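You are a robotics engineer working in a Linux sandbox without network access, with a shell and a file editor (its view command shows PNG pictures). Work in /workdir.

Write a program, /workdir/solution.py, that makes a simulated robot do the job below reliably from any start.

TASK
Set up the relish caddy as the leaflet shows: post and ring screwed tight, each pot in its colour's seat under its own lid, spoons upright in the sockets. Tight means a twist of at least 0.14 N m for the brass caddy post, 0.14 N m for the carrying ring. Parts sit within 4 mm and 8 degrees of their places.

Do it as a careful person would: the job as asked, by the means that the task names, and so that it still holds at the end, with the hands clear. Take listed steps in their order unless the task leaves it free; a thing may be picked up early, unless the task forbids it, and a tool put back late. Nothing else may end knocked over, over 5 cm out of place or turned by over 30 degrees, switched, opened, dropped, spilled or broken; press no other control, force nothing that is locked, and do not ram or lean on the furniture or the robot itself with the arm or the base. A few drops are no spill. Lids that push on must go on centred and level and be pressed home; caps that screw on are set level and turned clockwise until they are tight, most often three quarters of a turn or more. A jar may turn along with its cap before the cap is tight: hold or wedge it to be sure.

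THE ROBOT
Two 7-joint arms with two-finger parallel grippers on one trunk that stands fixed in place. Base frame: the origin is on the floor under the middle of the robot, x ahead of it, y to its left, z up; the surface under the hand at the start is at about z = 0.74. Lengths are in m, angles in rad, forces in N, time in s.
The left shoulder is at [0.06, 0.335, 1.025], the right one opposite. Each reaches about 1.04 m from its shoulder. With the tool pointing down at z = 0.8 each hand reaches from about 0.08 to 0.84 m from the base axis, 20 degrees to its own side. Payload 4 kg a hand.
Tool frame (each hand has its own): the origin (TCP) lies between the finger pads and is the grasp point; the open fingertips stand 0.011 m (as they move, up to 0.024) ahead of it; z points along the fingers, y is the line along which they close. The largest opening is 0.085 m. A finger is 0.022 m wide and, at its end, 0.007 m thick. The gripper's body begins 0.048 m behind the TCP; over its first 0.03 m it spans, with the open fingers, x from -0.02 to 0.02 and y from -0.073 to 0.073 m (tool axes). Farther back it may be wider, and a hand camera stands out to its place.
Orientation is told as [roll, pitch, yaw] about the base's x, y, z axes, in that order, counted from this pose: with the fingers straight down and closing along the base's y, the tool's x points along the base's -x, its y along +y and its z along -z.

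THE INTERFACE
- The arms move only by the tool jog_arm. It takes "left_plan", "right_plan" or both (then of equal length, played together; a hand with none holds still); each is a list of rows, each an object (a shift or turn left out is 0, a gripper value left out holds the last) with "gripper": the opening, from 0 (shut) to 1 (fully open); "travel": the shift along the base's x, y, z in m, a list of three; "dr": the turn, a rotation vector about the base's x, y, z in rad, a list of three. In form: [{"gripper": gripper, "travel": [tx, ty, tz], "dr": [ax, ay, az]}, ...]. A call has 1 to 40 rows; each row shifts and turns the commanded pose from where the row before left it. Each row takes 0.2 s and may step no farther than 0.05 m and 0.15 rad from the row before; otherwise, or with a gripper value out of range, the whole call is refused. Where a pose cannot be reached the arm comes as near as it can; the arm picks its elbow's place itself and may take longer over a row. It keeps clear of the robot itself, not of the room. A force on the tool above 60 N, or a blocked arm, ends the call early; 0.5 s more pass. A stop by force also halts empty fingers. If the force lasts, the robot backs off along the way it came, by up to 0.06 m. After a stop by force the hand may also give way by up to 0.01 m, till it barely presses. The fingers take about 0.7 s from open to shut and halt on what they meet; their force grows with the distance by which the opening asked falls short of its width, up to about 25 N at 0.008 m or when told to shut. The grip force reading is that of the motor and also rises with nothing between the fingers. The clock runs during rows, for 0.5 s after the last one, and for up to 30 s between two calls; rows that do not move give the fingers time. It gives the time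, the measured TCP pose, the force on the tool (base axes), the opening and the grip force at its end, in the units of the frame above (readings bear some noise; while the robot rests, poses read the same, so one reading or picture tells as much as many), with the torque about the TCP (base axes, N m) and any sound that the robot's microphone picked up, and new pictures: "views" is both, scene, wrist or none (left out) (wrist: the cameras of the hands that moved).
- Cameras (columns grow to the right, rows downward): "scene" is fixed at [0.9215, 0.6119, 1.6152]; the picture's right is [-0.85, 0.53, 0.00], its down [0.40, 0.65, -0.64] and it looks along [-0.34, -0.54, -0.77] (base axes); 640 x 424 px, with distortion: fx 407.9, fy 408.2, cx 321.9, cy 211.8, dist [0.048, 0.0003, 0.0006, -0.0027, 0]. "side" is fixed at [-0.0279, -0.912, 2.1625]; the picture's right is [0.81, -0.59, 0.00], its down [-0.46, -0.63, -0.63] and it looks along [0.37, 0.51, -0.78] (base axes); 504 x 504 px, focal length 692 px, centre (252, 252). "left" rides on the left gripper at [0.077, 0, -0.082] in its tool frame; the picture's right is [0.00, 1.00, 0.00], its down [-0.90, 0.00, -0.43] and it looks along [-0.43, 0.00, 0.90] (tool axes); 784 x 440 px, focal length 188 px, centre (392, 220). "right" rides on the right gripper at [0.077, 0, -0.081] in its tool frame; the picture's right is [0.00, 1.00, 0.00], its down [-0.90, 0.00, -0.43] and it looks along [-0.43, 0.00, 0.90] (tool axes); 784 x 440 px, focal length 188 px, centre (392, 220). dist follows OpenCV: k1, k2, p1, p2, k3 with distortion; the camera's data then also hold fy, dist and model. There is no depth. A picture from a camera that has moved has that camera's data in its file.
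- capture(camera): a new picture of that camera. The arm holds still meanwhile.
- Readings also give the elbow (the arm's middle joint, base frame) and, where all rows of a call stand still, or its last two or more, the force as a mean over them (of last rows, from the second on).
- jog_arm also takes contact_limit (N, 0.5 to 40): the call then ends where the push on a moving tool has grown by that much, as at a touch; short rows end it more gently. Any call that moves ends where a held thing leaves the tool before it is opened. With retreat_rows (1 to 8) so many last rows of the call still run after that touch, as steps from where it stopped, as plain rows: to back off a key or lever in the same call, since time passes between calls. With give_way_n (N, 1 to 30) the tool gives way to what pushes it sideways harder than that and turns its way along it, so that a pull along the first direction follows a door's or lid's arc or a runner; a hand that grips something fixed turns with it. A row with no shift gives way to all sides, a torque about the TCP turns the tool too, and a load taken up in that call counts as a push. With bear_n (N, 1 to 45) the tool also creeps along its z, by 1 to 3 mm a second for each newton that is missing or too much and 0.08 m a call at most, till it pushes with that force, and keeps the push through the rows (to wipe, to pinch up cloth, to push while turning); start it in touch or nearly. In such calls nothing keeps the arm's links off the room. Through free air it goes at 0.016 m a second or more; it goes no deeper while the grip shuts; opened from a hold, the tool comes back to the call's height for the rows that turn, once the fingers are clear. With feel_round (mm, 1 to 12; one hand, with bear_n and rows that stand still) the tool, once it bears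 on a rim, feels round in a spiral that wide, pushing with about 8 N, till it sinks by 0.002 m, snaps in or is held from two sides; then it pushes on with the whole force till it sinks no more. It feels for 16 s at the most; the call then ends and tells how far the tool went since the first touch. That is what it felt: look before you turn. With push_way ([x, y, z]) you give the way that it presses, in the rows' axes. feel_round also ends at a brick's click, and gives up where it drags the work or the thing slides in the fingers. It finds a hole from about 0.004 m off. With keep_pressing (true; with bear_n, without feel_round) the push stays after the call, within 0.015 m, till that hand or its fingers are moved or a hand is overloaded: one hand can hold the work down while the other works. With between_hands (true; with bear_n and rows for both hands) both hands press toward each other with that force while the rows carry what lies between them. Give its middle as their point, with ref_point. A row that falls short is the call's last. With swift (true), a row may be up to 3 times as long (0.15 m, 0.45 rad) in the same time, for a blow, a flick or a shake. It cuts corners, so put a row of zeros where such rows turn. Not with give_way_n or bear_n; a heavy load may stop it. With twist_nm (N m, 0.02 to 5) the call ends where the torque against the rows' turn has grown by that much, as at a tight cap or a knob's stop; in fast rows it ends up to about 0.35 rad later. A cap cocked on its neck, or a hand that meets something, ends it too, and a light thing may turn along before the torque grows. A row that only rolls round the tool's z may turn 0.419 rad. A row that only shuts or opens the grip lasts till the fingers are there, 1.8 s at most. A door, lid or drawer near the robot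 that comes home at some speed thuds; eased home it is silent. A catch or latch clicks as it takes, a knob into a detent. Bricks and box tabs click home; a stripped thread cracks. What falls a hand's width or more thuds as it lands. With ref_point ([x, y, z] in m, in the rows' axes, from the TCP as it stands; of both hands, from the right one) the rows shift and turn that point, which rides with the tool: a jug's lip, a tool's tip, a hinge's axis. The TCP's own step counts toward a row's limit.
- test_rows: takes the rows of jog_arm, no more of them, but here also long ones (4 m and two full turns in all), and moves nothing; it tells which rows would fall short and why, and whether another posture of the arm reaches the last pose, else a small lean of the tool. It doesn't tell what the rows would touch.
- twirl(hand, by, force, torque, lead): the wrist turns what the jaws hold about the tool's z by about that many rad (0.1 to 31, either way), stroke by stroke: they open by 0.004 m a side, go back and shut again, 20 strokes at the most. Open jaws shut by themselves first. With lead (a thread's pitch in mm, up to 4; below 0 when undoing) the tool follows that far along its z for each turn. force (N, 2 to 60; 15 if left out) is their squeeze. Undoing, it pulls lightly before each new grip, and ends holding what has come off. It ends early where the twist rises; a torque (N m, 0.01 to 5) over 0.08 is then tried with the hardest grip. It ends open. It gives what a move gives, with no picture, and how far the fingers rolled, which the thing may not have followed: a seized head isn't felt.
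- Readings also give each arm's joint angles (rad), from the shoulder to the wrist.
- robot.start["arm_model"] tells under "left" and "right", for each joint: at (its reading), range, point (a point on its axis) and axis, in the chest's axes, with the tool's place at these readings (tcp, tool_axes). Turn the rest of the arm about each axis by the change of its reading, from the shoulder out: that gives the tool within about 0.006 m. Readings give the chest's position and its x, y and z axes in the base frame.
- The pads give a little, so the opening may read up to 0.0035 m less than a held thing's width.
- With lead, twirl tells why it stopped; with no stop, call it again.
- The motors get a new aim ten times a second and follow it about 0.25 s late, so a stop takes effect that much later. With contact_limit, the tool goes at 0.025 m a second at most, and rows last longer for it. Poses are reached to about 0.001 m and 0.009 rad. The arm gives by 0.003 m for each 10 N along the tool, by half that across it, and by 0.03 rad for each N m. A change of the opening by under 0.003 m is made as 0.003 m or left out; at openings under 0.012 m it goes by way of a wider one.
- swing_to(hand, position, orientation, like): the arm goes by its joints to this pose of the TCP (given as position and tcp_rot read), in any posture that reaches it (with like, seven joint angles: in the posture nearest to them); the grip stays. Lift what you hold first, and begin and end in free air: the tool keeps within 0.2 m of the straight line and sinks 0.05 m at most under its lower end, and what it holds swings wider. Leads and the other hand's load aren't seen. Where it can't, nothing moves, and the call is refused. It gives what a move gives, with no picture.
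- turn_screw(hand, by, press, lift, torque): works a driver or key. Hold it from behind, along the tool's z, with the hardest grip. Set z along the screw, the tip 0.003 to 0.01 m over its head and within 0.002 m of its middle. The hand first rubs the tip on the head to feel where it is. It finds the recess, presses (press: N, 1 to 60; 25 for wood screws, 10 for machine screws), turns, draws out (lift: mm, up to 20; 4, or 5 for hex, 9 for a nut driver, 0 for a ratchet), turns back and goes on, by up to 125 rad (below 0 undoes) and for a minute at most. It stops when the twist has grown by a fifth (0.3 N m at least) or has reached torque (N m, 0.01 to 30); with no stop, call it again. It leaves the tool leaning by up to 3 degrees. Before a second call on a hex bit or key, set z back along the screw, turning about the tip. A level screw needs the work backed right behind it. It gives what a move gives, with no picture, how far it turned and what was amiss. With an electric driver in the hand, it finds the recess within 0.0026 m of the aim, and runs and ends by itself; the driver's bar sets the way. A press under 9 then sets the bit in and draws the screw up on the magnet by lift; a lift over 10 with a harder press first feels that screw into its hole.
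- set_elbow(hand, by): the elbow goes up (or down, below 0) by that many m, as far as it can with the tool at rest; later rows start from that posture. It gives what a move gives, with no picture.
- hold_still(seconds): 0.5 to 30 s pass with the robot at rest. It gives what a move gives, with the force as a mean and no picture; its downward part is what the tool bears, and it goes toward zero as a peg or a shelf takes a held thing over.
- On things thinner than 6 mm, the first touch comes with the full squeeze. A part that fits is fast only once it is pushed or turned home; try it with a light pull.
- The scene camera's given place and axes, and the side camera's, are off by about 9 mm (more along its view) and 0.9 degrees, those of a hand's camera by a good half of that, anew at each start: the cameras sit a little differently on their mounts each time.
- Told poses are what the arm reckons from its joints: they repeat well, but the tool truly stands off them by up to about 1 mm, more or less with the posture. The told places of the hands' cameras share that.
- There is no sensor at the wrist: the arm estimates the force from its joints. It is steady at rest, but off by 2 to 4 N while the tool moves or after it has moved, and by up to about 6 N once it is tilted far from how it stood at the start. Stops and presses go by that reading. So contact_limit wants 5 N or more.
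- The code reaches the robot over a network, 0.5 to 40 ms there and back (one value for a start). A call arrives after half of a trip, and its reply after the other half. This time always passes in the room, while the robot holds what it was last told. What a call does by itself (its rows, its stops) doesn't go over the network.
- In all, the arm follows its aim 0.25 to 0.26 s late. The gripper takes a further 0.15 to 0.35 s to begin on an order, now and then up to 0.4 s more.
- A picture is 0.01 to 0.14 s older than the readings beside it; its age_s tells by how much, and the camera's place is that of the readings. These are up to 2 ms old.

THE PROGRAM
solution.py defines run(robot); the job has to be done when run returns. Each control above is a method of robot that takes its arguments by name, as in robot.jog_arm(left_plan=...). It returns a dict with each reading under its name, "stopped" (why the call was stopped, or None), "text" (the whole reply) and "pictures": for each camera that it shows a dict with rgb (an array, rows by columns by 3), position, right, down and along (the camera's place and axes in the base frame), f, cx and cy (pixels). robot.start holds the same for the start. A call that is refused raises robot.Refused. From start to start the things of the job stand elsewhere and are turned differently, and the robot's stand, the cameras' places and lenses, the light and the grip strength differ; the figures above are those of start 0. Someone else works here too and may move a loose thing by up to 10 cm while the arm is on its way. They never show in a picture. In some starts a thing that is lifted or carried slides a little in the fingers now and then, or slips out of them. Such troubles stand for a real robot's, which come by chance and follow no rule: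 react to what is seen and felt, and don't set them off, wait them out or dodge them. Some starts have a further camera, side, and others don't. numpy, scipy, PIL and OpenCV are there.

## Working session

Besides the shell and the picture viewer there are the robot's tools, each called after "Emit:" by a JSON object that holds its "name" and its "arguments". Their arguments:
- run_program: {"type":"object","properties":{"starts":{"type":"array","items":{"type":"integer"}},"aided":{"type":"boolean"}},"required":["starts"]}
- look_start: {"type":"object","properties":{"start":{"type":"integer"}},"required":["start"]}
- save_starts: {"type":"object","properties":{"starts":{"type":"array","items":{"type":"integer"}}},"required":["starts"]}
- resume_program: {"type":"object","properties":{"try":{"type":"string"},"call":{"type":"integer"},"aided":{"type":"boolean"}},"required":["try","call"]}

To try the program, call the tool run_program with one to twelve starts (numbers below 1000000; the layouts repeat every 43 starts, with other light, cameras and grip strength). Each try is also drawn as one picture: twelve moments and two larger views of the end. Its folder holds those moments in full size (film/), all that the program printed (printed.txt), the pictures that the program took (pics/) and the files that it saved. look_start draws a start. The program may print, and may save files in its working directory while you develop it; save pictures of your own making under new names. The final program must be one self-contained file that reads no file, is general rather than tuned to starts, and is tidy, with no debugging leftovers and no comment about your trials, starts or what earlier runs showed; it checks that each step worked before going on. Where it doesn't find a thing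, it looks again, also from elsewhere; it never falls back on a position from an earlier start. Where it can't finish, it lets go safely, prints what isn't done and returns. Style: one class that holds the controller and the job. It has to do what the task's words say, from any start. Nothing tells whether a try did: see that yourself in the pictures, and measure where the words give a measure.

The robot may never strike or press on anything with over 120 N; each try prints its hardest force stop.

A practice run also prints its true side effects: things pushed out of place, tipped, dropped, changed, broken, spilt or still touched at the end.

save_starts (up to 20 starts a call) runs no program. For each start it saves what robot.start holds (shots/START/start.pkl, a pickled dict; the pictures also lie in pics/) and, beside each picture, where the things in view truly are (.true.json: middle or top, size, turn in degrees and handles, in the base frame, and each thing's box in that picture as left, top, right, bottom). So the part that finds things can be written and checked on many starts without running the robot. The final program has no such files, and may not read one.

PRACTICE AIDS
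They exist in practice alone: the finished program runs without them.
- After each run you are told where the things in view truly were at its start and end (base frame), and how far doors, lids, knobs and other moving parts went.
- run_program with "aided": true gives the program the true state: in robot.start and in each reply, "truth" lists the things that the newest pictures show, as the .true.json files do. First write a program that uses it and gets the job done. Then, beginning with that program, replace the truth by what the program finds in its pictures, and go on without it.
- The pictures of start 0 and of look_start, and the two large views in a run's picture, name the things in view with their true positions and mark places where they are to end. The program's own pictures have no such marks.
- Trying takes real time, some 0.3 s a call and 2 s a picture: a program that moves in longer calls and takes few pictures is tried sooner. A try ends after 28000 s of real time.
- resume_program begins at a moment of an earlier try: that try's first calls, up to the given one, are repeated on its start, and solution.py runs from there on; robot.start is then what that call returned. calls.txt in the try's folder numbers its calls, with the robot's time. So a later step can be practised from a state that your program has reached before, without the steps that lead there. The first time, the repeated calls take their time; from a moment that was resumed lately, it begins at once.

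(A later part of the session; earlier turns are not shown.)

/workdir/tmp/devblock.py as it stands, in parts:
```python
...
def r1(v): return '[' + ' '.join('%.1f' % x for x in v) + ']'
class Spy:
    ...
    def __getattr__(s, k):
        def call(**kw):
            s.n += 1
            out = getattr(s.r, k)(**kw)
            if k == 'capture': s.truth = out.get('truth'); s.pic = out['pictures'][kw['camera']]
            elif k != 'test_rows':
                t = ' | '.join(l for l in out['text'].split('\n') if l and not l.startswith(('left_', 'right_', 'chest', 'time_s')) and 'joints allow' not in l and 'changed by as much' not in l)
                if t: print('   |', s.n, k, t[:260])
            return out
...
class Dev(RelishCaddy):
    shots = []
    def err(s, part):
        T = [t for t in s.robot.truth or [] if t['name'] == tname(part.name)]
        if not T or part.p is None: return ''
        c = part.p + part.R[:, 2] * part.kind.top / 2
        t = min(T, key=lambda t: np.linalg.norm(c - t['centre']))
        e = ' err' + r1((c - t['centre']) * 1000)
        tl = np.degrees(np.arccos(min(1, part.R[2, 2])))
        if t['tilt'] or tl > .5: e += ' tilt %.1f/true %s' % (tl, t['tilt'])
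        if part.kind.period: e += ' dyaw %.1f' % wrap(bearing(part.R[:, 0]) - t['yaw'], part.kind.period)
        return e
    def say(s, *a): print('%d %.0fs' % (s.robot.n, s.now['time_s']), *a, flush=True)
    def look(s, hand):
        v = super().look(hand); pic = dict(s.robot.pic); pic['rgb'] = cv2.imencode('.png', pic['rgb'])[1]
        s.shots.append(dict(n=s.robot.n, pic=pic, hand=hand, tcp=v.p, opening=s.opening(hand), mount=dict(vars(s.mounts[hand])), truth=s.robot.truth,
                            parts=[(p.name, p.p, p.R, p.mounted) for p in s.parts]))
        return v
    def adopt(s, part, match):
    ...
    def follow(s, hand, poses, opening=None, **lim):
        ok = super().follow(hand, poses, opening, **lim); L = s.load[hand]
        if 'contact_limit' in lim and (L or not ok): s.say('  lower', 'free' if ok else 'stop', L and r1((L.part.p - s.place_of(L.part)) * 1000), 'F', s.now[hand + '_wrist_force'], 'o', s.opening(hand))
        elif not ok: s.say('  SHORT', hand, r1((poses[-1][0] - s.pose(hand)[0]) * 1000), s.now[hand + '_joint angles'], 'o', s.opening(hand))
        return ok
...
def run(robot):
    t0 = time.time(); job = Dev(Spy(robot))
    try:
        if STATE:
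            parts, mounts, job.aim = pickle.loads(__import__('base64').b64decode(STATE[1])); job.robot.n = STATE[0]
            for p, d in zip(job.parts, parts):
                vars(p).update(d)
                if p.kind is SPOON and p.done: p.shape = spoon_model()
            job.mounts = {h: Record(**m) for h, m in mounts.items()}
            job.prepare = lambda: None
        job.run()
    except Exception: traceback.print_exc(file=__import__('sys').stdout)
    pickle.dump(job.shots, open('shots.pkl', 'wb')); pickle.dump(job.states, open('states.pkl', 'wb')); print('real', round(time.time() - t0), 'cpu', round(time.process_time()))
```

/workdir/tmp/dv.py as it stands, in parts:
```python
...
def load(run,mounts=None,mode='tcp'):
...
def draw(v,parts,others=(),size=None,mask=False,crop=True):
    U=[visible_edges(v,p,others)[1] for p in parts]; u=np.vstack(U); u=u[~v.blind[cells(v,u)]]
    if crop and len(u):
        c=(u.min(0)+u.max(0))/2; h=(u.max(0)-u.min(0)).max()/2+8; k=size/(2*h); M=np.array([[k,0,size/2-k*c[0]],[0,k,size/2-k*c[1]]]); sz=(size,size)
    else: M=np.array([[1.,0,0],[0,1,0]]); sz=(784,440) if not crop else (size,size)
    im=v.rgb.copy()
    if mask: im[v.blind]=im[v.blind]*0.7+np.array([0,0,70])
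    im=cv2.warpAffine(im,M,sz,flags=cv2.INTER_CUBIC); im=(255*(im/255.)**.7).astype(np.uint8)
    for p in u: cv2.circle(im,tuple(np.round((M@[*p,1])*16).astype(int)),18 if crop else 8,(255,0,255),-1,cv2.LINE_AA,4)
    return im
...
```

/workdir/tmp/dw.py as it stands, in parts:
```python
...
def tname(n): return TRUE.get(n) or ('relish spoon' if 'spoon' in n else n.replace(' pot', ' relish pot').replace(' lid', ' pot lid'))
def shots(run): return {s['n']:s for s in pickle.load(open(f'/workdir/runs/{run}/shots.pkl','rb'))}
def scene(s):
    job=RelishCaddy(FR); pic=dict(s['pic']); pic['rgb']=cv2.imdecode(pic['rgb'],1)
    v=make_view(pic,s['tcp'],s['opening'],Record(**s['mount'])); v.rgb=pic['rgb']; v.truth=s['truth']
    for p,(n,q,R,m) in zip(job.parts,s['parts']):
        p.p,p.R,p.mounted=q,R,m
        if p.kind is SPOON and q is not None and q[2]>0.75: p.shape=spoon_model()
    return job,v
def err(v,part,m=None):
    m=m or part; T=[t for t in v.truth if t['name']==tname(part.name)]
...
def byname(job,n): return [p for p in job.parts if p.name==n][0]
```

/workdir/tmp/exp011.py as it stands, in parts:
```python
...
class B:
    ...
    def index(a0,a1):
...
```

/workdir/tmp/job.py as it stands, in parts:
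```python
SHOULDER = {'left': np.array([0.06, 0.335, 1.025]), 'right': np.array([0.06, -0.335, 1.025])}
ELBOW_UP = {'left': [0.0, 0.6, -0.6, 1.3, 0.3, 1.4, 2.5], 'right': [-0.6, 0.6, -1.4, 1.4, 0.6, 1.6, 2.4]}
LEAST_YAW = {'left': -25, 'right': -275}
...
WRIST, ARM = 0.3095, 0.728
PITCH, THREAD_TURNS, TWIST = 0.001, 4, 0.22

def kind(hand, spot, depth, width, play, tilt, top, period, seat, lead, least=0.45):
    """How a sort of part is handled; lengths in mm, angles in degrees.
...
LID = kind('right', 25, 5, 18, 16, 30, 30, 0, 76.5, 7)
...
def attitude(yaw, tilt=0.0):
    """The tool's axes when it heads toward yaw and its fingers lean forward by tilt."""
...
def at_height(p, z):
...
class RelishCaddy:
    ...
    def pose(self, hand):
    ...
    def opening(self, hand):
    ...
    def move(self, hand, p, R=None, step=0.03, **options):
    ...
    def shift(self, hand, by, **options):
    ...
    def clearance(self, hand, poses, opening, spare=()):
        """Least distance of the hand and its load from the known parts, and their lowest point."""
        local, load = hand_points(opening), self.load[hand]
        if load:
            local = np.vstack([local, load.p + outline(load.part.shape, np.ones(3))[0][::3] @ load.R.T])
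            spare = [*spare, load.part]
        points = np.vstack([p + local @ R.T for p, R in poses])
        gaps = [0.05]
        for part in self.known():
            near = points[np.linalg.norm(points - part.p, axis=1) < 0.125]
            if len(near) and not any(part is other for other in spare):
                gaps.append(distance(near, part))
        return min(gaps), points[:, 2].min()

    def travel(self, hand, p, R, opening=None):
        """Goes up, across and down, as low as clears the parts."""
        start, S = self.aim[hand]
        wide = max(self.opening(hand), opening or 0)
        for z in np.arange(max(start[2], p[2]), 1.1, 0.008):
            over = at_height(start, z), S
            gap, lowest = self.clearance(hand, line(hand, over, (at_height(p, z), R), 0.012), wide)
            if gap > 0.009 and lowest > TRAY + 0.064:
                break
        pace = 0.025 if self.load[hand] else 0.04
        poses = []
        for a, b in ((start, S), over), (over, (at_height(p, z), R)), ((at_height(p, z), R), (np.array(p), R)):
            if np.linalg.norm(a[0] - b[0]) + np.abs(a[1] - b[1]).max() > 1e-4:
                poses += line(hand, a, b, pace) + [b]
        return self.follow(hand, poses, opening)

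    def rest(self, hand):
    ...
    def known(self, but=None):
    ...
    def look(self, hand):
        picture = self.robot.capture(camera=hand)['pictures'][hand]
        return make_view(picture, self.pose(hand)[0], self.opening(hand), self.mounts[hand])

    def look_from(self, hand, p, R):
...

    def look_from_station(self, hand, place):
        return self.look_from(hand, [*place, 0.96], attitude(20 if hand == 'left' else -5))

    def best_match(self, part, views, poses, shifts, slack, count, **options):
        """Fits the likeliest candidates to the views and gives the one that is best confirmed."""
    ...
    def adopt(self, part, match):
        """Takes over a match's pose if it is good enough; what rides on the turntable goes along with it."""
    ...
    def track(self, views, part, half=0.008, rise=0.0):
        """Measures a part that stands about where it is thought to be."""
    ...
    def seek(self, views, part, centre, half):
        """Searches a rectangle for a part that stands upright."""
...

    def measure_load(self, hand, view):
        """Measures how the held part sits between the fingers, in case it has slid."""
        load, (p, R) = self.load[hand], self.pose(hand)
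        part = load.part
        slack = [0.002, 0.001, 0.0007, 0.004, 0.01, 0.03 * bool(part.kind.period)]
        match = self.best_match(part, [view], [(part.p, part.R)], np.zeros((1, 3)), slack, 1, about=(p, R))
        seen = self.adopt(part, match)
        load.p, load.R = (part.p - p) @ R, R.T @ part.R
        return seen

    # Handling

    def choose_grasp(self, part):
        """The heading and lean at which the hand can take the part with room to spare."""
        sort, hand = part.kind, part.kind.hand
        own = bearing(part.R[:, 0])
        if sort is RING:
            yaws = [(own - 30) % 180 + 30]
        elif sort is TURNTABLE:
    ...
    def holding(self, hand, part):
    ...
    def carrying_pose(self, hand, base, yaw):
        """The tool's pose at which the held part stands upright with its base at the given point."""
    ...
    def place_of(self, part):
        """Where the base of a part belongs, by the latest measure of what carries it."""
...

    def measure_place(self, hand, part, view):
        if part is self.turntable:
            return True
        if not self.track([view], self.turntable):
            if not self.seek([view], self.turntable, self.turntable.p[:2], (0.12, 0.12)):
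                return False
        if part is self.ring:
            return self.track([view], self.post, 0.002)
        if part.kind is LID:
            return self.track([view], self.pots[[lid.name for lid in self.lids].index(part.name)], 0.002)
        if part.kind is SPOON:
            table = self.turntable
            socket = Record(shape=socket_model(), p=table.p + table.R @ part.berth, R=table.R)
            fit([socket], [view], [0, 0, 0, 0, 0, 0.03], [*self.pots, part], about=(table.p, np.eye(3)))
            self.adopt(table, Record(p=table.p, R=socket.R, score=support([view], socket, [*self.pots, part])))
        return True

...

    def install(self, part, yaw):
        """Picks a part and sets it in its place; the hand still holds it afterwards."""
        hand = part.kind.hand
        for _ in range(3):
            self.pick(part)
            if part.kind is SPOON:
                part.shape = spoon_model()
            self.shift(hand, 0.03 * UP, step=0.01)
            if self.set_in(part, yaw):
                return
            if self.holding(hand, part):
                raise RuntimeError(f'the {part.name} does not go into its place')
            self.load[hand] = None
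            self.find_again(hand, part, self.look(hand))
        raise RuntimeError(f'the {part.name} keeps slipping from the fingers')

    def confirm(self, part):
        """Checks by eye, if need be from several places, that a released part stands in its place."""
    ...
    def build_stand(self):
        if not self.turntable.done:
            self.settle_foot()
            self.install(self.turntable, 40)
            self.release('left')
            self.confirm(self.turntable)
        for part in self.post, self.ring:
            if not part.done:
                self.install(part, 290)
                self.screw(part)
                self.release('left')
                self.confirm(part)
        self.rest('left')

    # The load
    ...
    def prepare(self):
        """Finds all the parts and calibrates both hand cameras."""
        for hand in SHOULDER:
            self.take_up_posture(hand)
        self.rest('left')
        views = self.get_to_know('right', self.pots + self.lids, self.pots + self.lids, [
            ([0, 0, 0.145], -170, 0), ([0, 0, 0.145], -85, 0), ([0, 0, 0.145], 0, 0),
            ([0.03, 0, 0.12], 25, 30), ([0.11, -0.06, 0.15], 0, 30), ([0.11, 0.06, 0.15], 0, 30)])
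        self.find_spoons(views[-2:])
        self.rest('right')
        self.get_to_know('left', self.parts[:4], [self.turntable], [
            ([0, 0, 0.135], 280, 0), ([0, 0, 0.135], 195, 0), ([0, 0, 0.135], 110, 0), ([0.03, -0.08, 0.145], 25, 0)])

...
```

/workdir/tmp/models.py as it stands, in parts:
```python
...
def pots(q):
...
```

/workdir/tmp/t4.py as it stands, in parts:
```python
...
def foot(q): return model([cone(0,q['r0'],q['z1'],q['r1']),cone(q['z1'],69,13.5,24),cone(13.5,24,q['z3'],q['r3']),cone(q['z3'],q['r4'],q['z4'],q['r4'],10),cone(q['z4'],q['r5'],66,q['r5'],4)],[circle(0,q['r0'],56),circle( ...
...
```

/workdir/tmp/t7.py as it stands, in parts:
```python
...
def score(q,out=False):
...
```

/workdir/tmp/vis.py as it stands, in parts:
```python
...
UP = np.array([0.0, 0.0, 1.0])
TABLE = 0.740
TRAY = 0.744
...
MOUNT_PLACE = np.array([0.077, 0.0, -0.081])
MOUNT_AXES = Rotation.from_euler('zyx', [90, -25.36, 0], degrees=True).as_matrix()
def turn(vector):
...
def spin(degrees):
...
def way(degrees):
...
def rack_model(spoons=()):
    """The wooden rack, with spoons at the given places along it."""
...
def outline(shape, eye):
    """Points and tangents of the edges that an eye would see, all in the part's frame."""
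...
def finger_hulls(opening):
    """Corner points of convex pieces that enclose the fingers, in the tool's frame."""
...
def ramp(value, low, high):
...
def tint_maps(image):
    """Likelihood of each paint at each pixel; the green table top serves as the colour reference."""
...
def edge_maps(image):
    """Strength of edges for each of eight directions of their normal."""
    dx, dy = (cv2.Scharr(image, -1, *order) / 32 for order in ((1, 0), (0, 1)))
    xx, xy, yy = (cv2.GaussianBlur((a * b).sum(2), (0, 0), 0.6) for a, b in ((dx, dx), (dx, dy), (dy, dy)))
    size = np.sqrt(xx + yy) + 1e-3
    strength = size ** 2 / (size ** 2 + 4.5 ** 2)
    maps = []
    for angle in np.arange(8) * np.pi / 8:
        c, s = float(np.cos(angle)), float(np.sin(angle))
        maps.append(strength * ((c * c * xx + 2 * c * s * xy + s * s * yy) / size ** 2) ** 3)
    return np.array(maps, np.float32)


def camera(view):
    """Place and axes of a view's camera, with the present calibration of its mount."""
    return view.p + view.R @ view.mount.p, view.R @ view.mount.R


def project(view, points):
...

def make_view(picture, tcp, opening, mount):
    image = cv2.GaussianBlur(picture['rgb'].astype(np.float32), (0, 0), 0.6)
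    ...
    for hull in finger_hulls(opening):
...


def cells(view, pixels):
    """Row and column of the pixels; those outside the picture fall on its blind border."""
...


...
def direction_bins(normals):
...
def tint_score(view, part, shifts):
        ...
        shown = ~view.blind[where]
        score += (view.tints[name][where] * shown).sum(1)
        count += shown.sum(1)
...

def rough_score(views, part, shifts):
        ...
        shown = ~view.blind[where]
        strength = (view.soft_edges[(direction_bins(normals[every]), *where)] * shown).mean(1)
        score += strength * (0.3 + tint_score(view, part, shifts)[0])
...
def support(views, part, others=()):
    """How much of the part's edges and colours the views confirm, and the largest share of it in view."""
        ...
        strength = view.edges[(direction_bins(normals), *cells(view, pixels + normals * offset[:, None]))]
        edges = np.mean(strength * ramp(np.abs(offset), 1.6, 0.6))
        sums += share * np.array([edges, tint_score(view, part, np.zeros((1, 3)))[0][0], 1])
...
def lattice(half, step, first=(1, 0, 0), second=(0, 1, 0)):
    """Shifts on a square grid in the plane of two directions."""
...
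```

View /workdir/tmp/a.png

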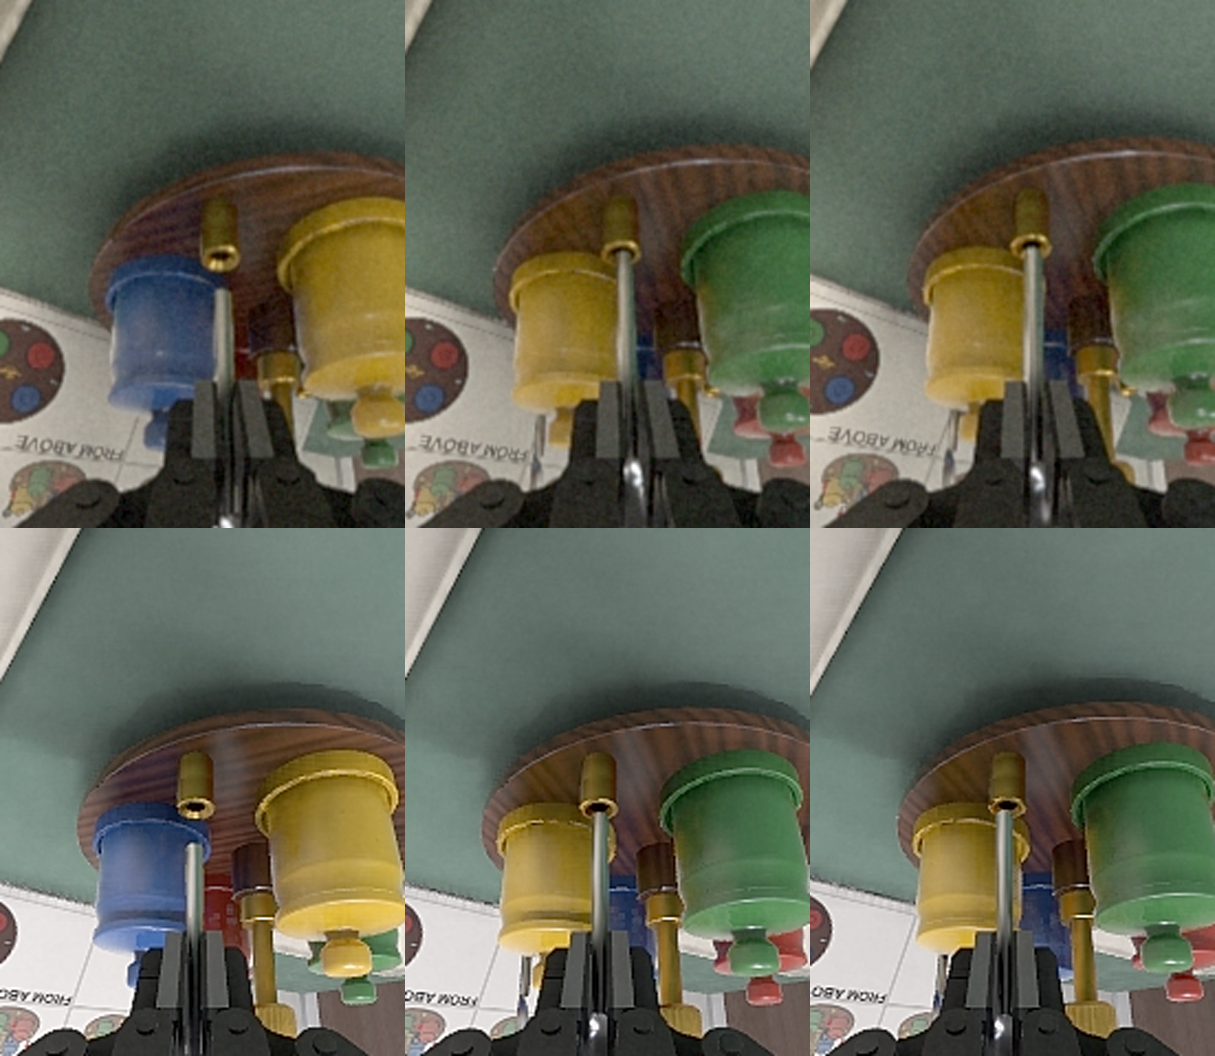

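```bash
cd /workdir; python3 - <<'E'
p='/workdir/tmp/vis.py'; s=open(p).read()
old=s[s.index("def make_view("):s.index("def cells(")]
new='''def as_bytes(shares):
    return np.uint8(255.0 * np.asarray(shares))


def make_view(picture, tcp, mount):
    """Prepares a hand camera's picture, without the lowest rows, which show only the gripper."""
    image = cv2.GaussianBlur(picture['rgb'][:356].astype(np.float32), (0, 0), 0.6)
    axes = Rotation.from_matrix(np.c_[picture['right'], picture['down'], picture['along']]).as_matrix()
    edges = [as_bytes(strength) for strength in edge_maps(image)]
    return Record(
        p=tcp, R=axes @ MOUNT_AXES.T, mount=mount, f=picture['f'], centre=np.array([picture['cx'], picture['cy']]),
        image=image, tints={name: as_bytes(tint) for name, tint in tint_maps(image).items()}, edges=np.array(edges),
        soft_edges=np.array([cv2.GaussianBlur(cv2.dilate(e, np.ones((3, 3))), (0, 0), 0.8) for e in edges]),
        blind=np.pad(np.zeros(np.subtract(image.shape[:2], 8), bool), 4, constant_values=True))


def blank_out_fingers(view, p, R, opening, margin):
    mask = np.zeros(view.blind.shape, np.uint8)
    for hull in finger_hulls(opening):
        cv2.fillConvexPoly(mask, cv2.convexHull(np.int32(np.round(project(view, p + hull @ R.T)))), 1)
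    view.blind |= cv2.dilate(mask, np.ones((margin, margin), np.uint8)) > 0


'''
s=s.replace(old,new)
old=s[s.index("    maps = []\n    for angle in np.arange(8)"):s.index("def camera(")]
s=s.replace(old,'''    for angle in np.arange(8) * np.pi / 8:
        c, s = float(np.cos(angle)), float(np.sin(angle))
        yield strength * ((c * c * xx + 2 * c * s * xy + s * s * yy) / size ** 2).clip(0, 1) ** 3


''')
s=s.replace("score += (view.tints[name][where] * shown).sum(1)","score += (view.tints[name][where] * shown).sum(1) / 255")
s=s.replace("strength = (view.soft_edges[(direction_bins(normals[every]), *where)] * shown).mean(1)","strength = (view.soft_edges[(direction_bins(normals[every]), *where)] * shown).mean(1) / 255")
s=s.replace("edges = np.mean(strength * ramp(np.abs(offset), 1.6, 0.6))","edges = np.mean(strength * ramp(np.abs(offset), 1.6, 0.6)) / 255")
open(p,'w').write(s)

p='/workdir/tmp/job.py'; s=open(p).read()
s=s.replace("""        return make_view(picture, self.pose(hand)[0], self.opening(hand), self.mounts[hand])
""","""        view = make_view(picture, self.pose(hand)[0], self.mounts[hand])
        blank_out_fingers(view, view.p, view.R, self.opening(hand), view.mount.margin)
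        return view
""")
s=s.replace("""    def look_from_station(""","""    def side_pose(self, hand, point, back=0.0):
        \"\"\"A pose from which the idle hand sees a point from its own side, its camera above its fingers.\"\"\"
        azimuth = 130 if hand == 'left' else -130
        R = attitude(azimuth, -45)
        p = point + (0.165 + back) * way(azimuth) + 0.095 * UP - R @ MOUNT_PLACE
        while self.clearance(hand, [(p, R)], 0)[0] < 0.02 or p[2] < TRAY + 0.09:
            p = p + 0.004 * UP
        return p, R

    def look_across(self, hand, point):
        \"\"\"A view of what the hand holds, taken by the other hand.\"\"\"
        view = self.look_from(OTHER[hand], *self.side_pose(OTHER[hand], point))
        blank_out_fingers(view, *self.pose(hand), self.opening(hand), 3)
        return view

    def look_from_station(""")
s=s.replace("ELBOW_UP =","OTHER = {'left': 'right', 'right': 'left'}\nELBOW_UP =")
s=s.replace("PITCH, THREAD_TURNS","NUDGES = [(0, 0), (0, 0), (1.3, 0), (-1.3, 0), (0, 1.3), (0, -1.3), (0, 0), (2.2, 1.2), (-2.2, -1.2), (-1.2, 2.2), (1.2, -2.2)]\nPITCH, THREAD_TURNS")
s=s.replace("""            spare = [*spare, load.part]
""","""            local = np.vstack([local, local[-len(body):] - 0.012 * load.R[:, 2]])
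            spare = [*spare, load.part]
""").replace("""            local = np.vstack([local, load.p + outline(load.part.shape, np.ones(3))[0][::3] @ load.R.T])
            local = np.vstack([local, local[-len(body):] - 0.012 * load.R[:, 2]])
""","""            body = load.p + outline(load.part.shape, np.ones(3))[0][::3] @ load.R.T
            local = np.vstack([local, body, body - 0.012 * load.R[:, 2]])
""")
s=s.replace("            if gap > 0.009 and lowest > TRAY + 0.064:","            if gap > 0.009 and lowest > TRAY + (0.052 if self.load[hand] else 0.064):")

old=s[s.index("    def measure_load("):s.index("    # Handling")]
new='''    def measure_load(self, hand, views):
        """Measures how the held part sits between the fingers, where it may have slid or swung."""
        load, (p, R) = self.load[hand], self.pose(hand)
        part = load.part
        pivot = part.p + part.kind.spot * part.R[:, 2]
        swings = [turn(np.radians(angle) * R[:, 1]) for angle in (0, -5, 5, -10, 10, -16, 16)]
        poses = [(pivot + swing @ (part.p - pivot), swing @ part.R) for swing in swings]
        slack = [0.003, 0.001, 0.003, 0.004, 0.04, 0.05 * bool(part.kind.period)]
        kept = self.best_match(part, views, poses[:1], np.zeros((1, 3)), slack, 1, about=(p, R))
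        slid = self.best_match(part, views, poses, lattice(0.012, 0.001, R[:, 0], R[:, 2]) - 0.008 * UP, slack, 4, about=(p, R))
        self.adopt(part, slid if slid.score.merit > kept.score.merit + 0.02 else kept)
        load.p, load.R = (part.p - p) @ R, R.T @ part.R

'''
s=s.replace(old,new)
old=s[s.index("    def measure_place("):s.index("    def install(")]
new='''    def measure_place(self, part, views):
        """Measures what the part is to go on. Tells whether it was seen."""
        base = self.foot if part is self.turntable else self.turntable
        if not self.track(views, base) and not self.seek(views, base, base.p[:2], (0.12, 0.12)):
            return False
        if part is self.ring:
            return self.track(views, self.post, 0.002)
        if part.kind is LID:
            return self.track(views, self.pots[[lid.name for lid in self.lids].index(part.name)], 0.002)
        return True

    def set_in(self, part, yaw):
        """Lines the held part up over its place and lowers it. Tells whether it went all the way in."""
        sort, hand = part.kind, part.kind.hand
        for nudge in NUDGES:
            planned, R = self.carrying_pose(hand, self.place_of(part) + (sort.lead + 0.024) * UP, yaw)
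            self.travel(hand, planned, R)
            if not self.holding(hand, part):
                return False
            views = [self.look_across(hand, self.place_of(part) + (0.024 + sort.top / 2) * UP), self.look(hand)]
            self.measure_load(hand, views)
            seen = self.measure_place(part, views)
            mouth = self.place_of(part) + (sort.lead + 0.004) * UP + spin(yaw) @ [*nudge, 0] * 1e-3
            p, R = self.carrying_pose(hand, mouth, yaw)
            if not seen or np.linalg.norm((p - planned)[:2]) > 0.012:
                continue
            if self.move(hand, p, R, 0.005, contact_limit=7):
                for _ in range(3):
                    error = (mouth - part.p) * [1, 1, 0]
                    if np.linalg.norm(error) < 0.0004:
                        break
                    self.shift(hand, 0.6 * error)
                self.shift(hand, -(sort.lead + 0.008) * UP, step=0.003, contact_limit=7)
            if self.holding(hand, part) and part.p[2] < TABLE + sort.seat + 0.0025:
                part.p, part.mounted = self.place_of(part), True
                return True
            self.move(hand, at_height(self.aim[hand][0], planned[2]), step=0.01)
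        return False

'''
s=s.replace(old,new)
s=s.replace('''            if self.set_in(part, yaw):
                return
''','''            seated = self.set_in(part, yaw)
            self.travel(OTHER[hand], *self.side_pose(OTHER[hand], at_height(self.foot.p, 0.88), 0.14))
            if seated:
                return
''')
s=s.replace("""                self.confirm(part)
        self.rest('left')
""","""                self.confirm(part)
        self.travel('left', *self.side_pose('left', at_height(self.foot.p, 0.88), 0.14))
""")
s=s.replace("""        self.rest('right')
        print('The caddy""","""        self.rest('right')
        self.rest('left')
        print('The caddy""")
open(p,'w').write(s)

p='/workdir/tmp/devblock.py'; s=open(p).read()
s=s.replace("        s.shots.append(dict(n=s.robot.n,","        pickle.dump(dict(n=s.robot.n, poses={h: (*s.pose(h), s.opening(h)) for h in SHOULDER}, loads={h: L and (L.part.name, L.p, L.R) for h, L in s.load.items()}, berths=[p.berth for p in s.parts],")
s=s.replace("for p in s.parts]))\n        return v","for p in s.parts]), s.shots); s.shots.flush()\n        return v")
s=s.replace("    shots = []\n","    shots = property(lambda s: s.__dict__.setdefault('_f', None) or s.__dict__.update(_f=open('shots.pkl', 'wb')) or s._f)\n")
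s=s.replace("pickle.dump(job.shots, open('shots.pkl', 'wb')); ","")
s=s.replace("            if k == 'capture': s.truth","            s.live = out.get('truth')\n            if k == 'capture': s.truth")
s=s.replace("        if 'contact_limit' in lim and (L or not ok):","""        if L and s.robot.live and s.opening(hand) > .002:
            T = [t for t in s.robot.live if t['name'] == tname(L.part.name)]; p, R = s.pose(hand)
            if T:
                t = min(T, key=lambda t: np.linalg.norm(p - t['centre'])); q = (t['centre'] - p) @ R * 1000
                if not hasattr(L, 'q'): L.q = (L.p + L.R[:, 2] * L.part.kind.top / 2) * 1000
                if np.linalg.norm(q - L.q) > 2.5: s.say('  SLID', L.part.name, r1(q - L.q), 'tilt', t['tilt'], 'at', t['centre']); L.q = q
        if 'contact_limit' in lim and (L or not ok) and not (ok and L and L.part.p[2] > TABLE + L.part.kind.seat + .005):""")
s=s.replace("'cpu', round(time.process_time())","'cpu', round(time.process_time()), 'MB', __import__('resource').getrusage(0).ru_maxrss // 1000")
s=s.replace("T = [t for t in s.robot.truth or [] if t['name'] == tname(part.name)]","T = [t for t in s.robot.truth or [] if t['name'] == tname(part.name) and 'rack' not in part.name]")
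open(p,'w').write(s)

p='/workdir/tmp/dw.py'; s=open(p).read()
s=s.replace("def shots(run): return {s['n']:s for s in pickle.load(open(f'/workdir/runs/{run}/shots.pkl','rb'))}","""def shots(run):
    f=open(f'/workdir/runs/{run}/shots.pkl','rb'); out=[]
    try:
        while True:
            x=pickle.load(f); out+=x if isinstance(x,list) else [x]
    except Exception: return {s['n']:s for s in out}""")
s=s.replace("v=make_view(pic,s['tcp'],s['opening'],Record(**s['mount'])); v.rgb=pic['rgb'];","v=make_view(pic,s['tcp'],Record(**s['mount'])); blank_out_fingers(v,v.p,v.R,s['opening'],v.mount.margin); v.rgb=pic['rgb'][:356];")
s=s.replace("    return job,v\n","""    if job.rack.p is not None: job.rack.shape=rack_model()
    for p,b in zip(job.parts,s.get('berths',())): p.berth=b
    for h,L in s.get('loads',{}).items():
        if L:
            job.load[h]=Record(part=byname(job,L[0]),p=L[1],R=L[2])
            if h!=s['hand']: blank_out_fingers(v,*s['poses'][h],3)
    if 'poses' in s: job.pose=lambda h:s['poses'][h][:2]; job.opening=lambda h:s['poses'][h][2]
    return job,v
""")
open(p,'w').write(s)
E
sed -i 's/sz=(784,440)/sz=(784,356)/' tmp/dv.py; python3 tmp/build.py dev; cd tmp; cat > t5.py <<'E'
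from dw import *
S=shots('015_start20'); job,v=scene(S[223]); print(job.track([v],job.pots[3]),err(v,job.pots[3]),support([v],job.pots[3],job.known()))
print(job.side_pose('left',job.turntable.p+.08*UP),job.side_pose('right',job.turntable.p+.08*UP)[0])
E
python3 t5.py
```

```text
True [0.3 1.2 0.5 0. ] namespace(edges=np.float64(0.738908481459268), tint=np.float64(0.9620915032679739), share=np.float64(1.0), merit=np.float64(0.738908481459268))
(array([0.56629418, 0.26221049, 0.83527713]), array([[ 0.45451948, -0.76604444,  0.45451948],
       [-0.54167522, -0.64278761, -0.54167522],
       [ 0.70710678,  0.        , -0.70710678]])) [0.56629418 0.01374922 0.83527713]
```

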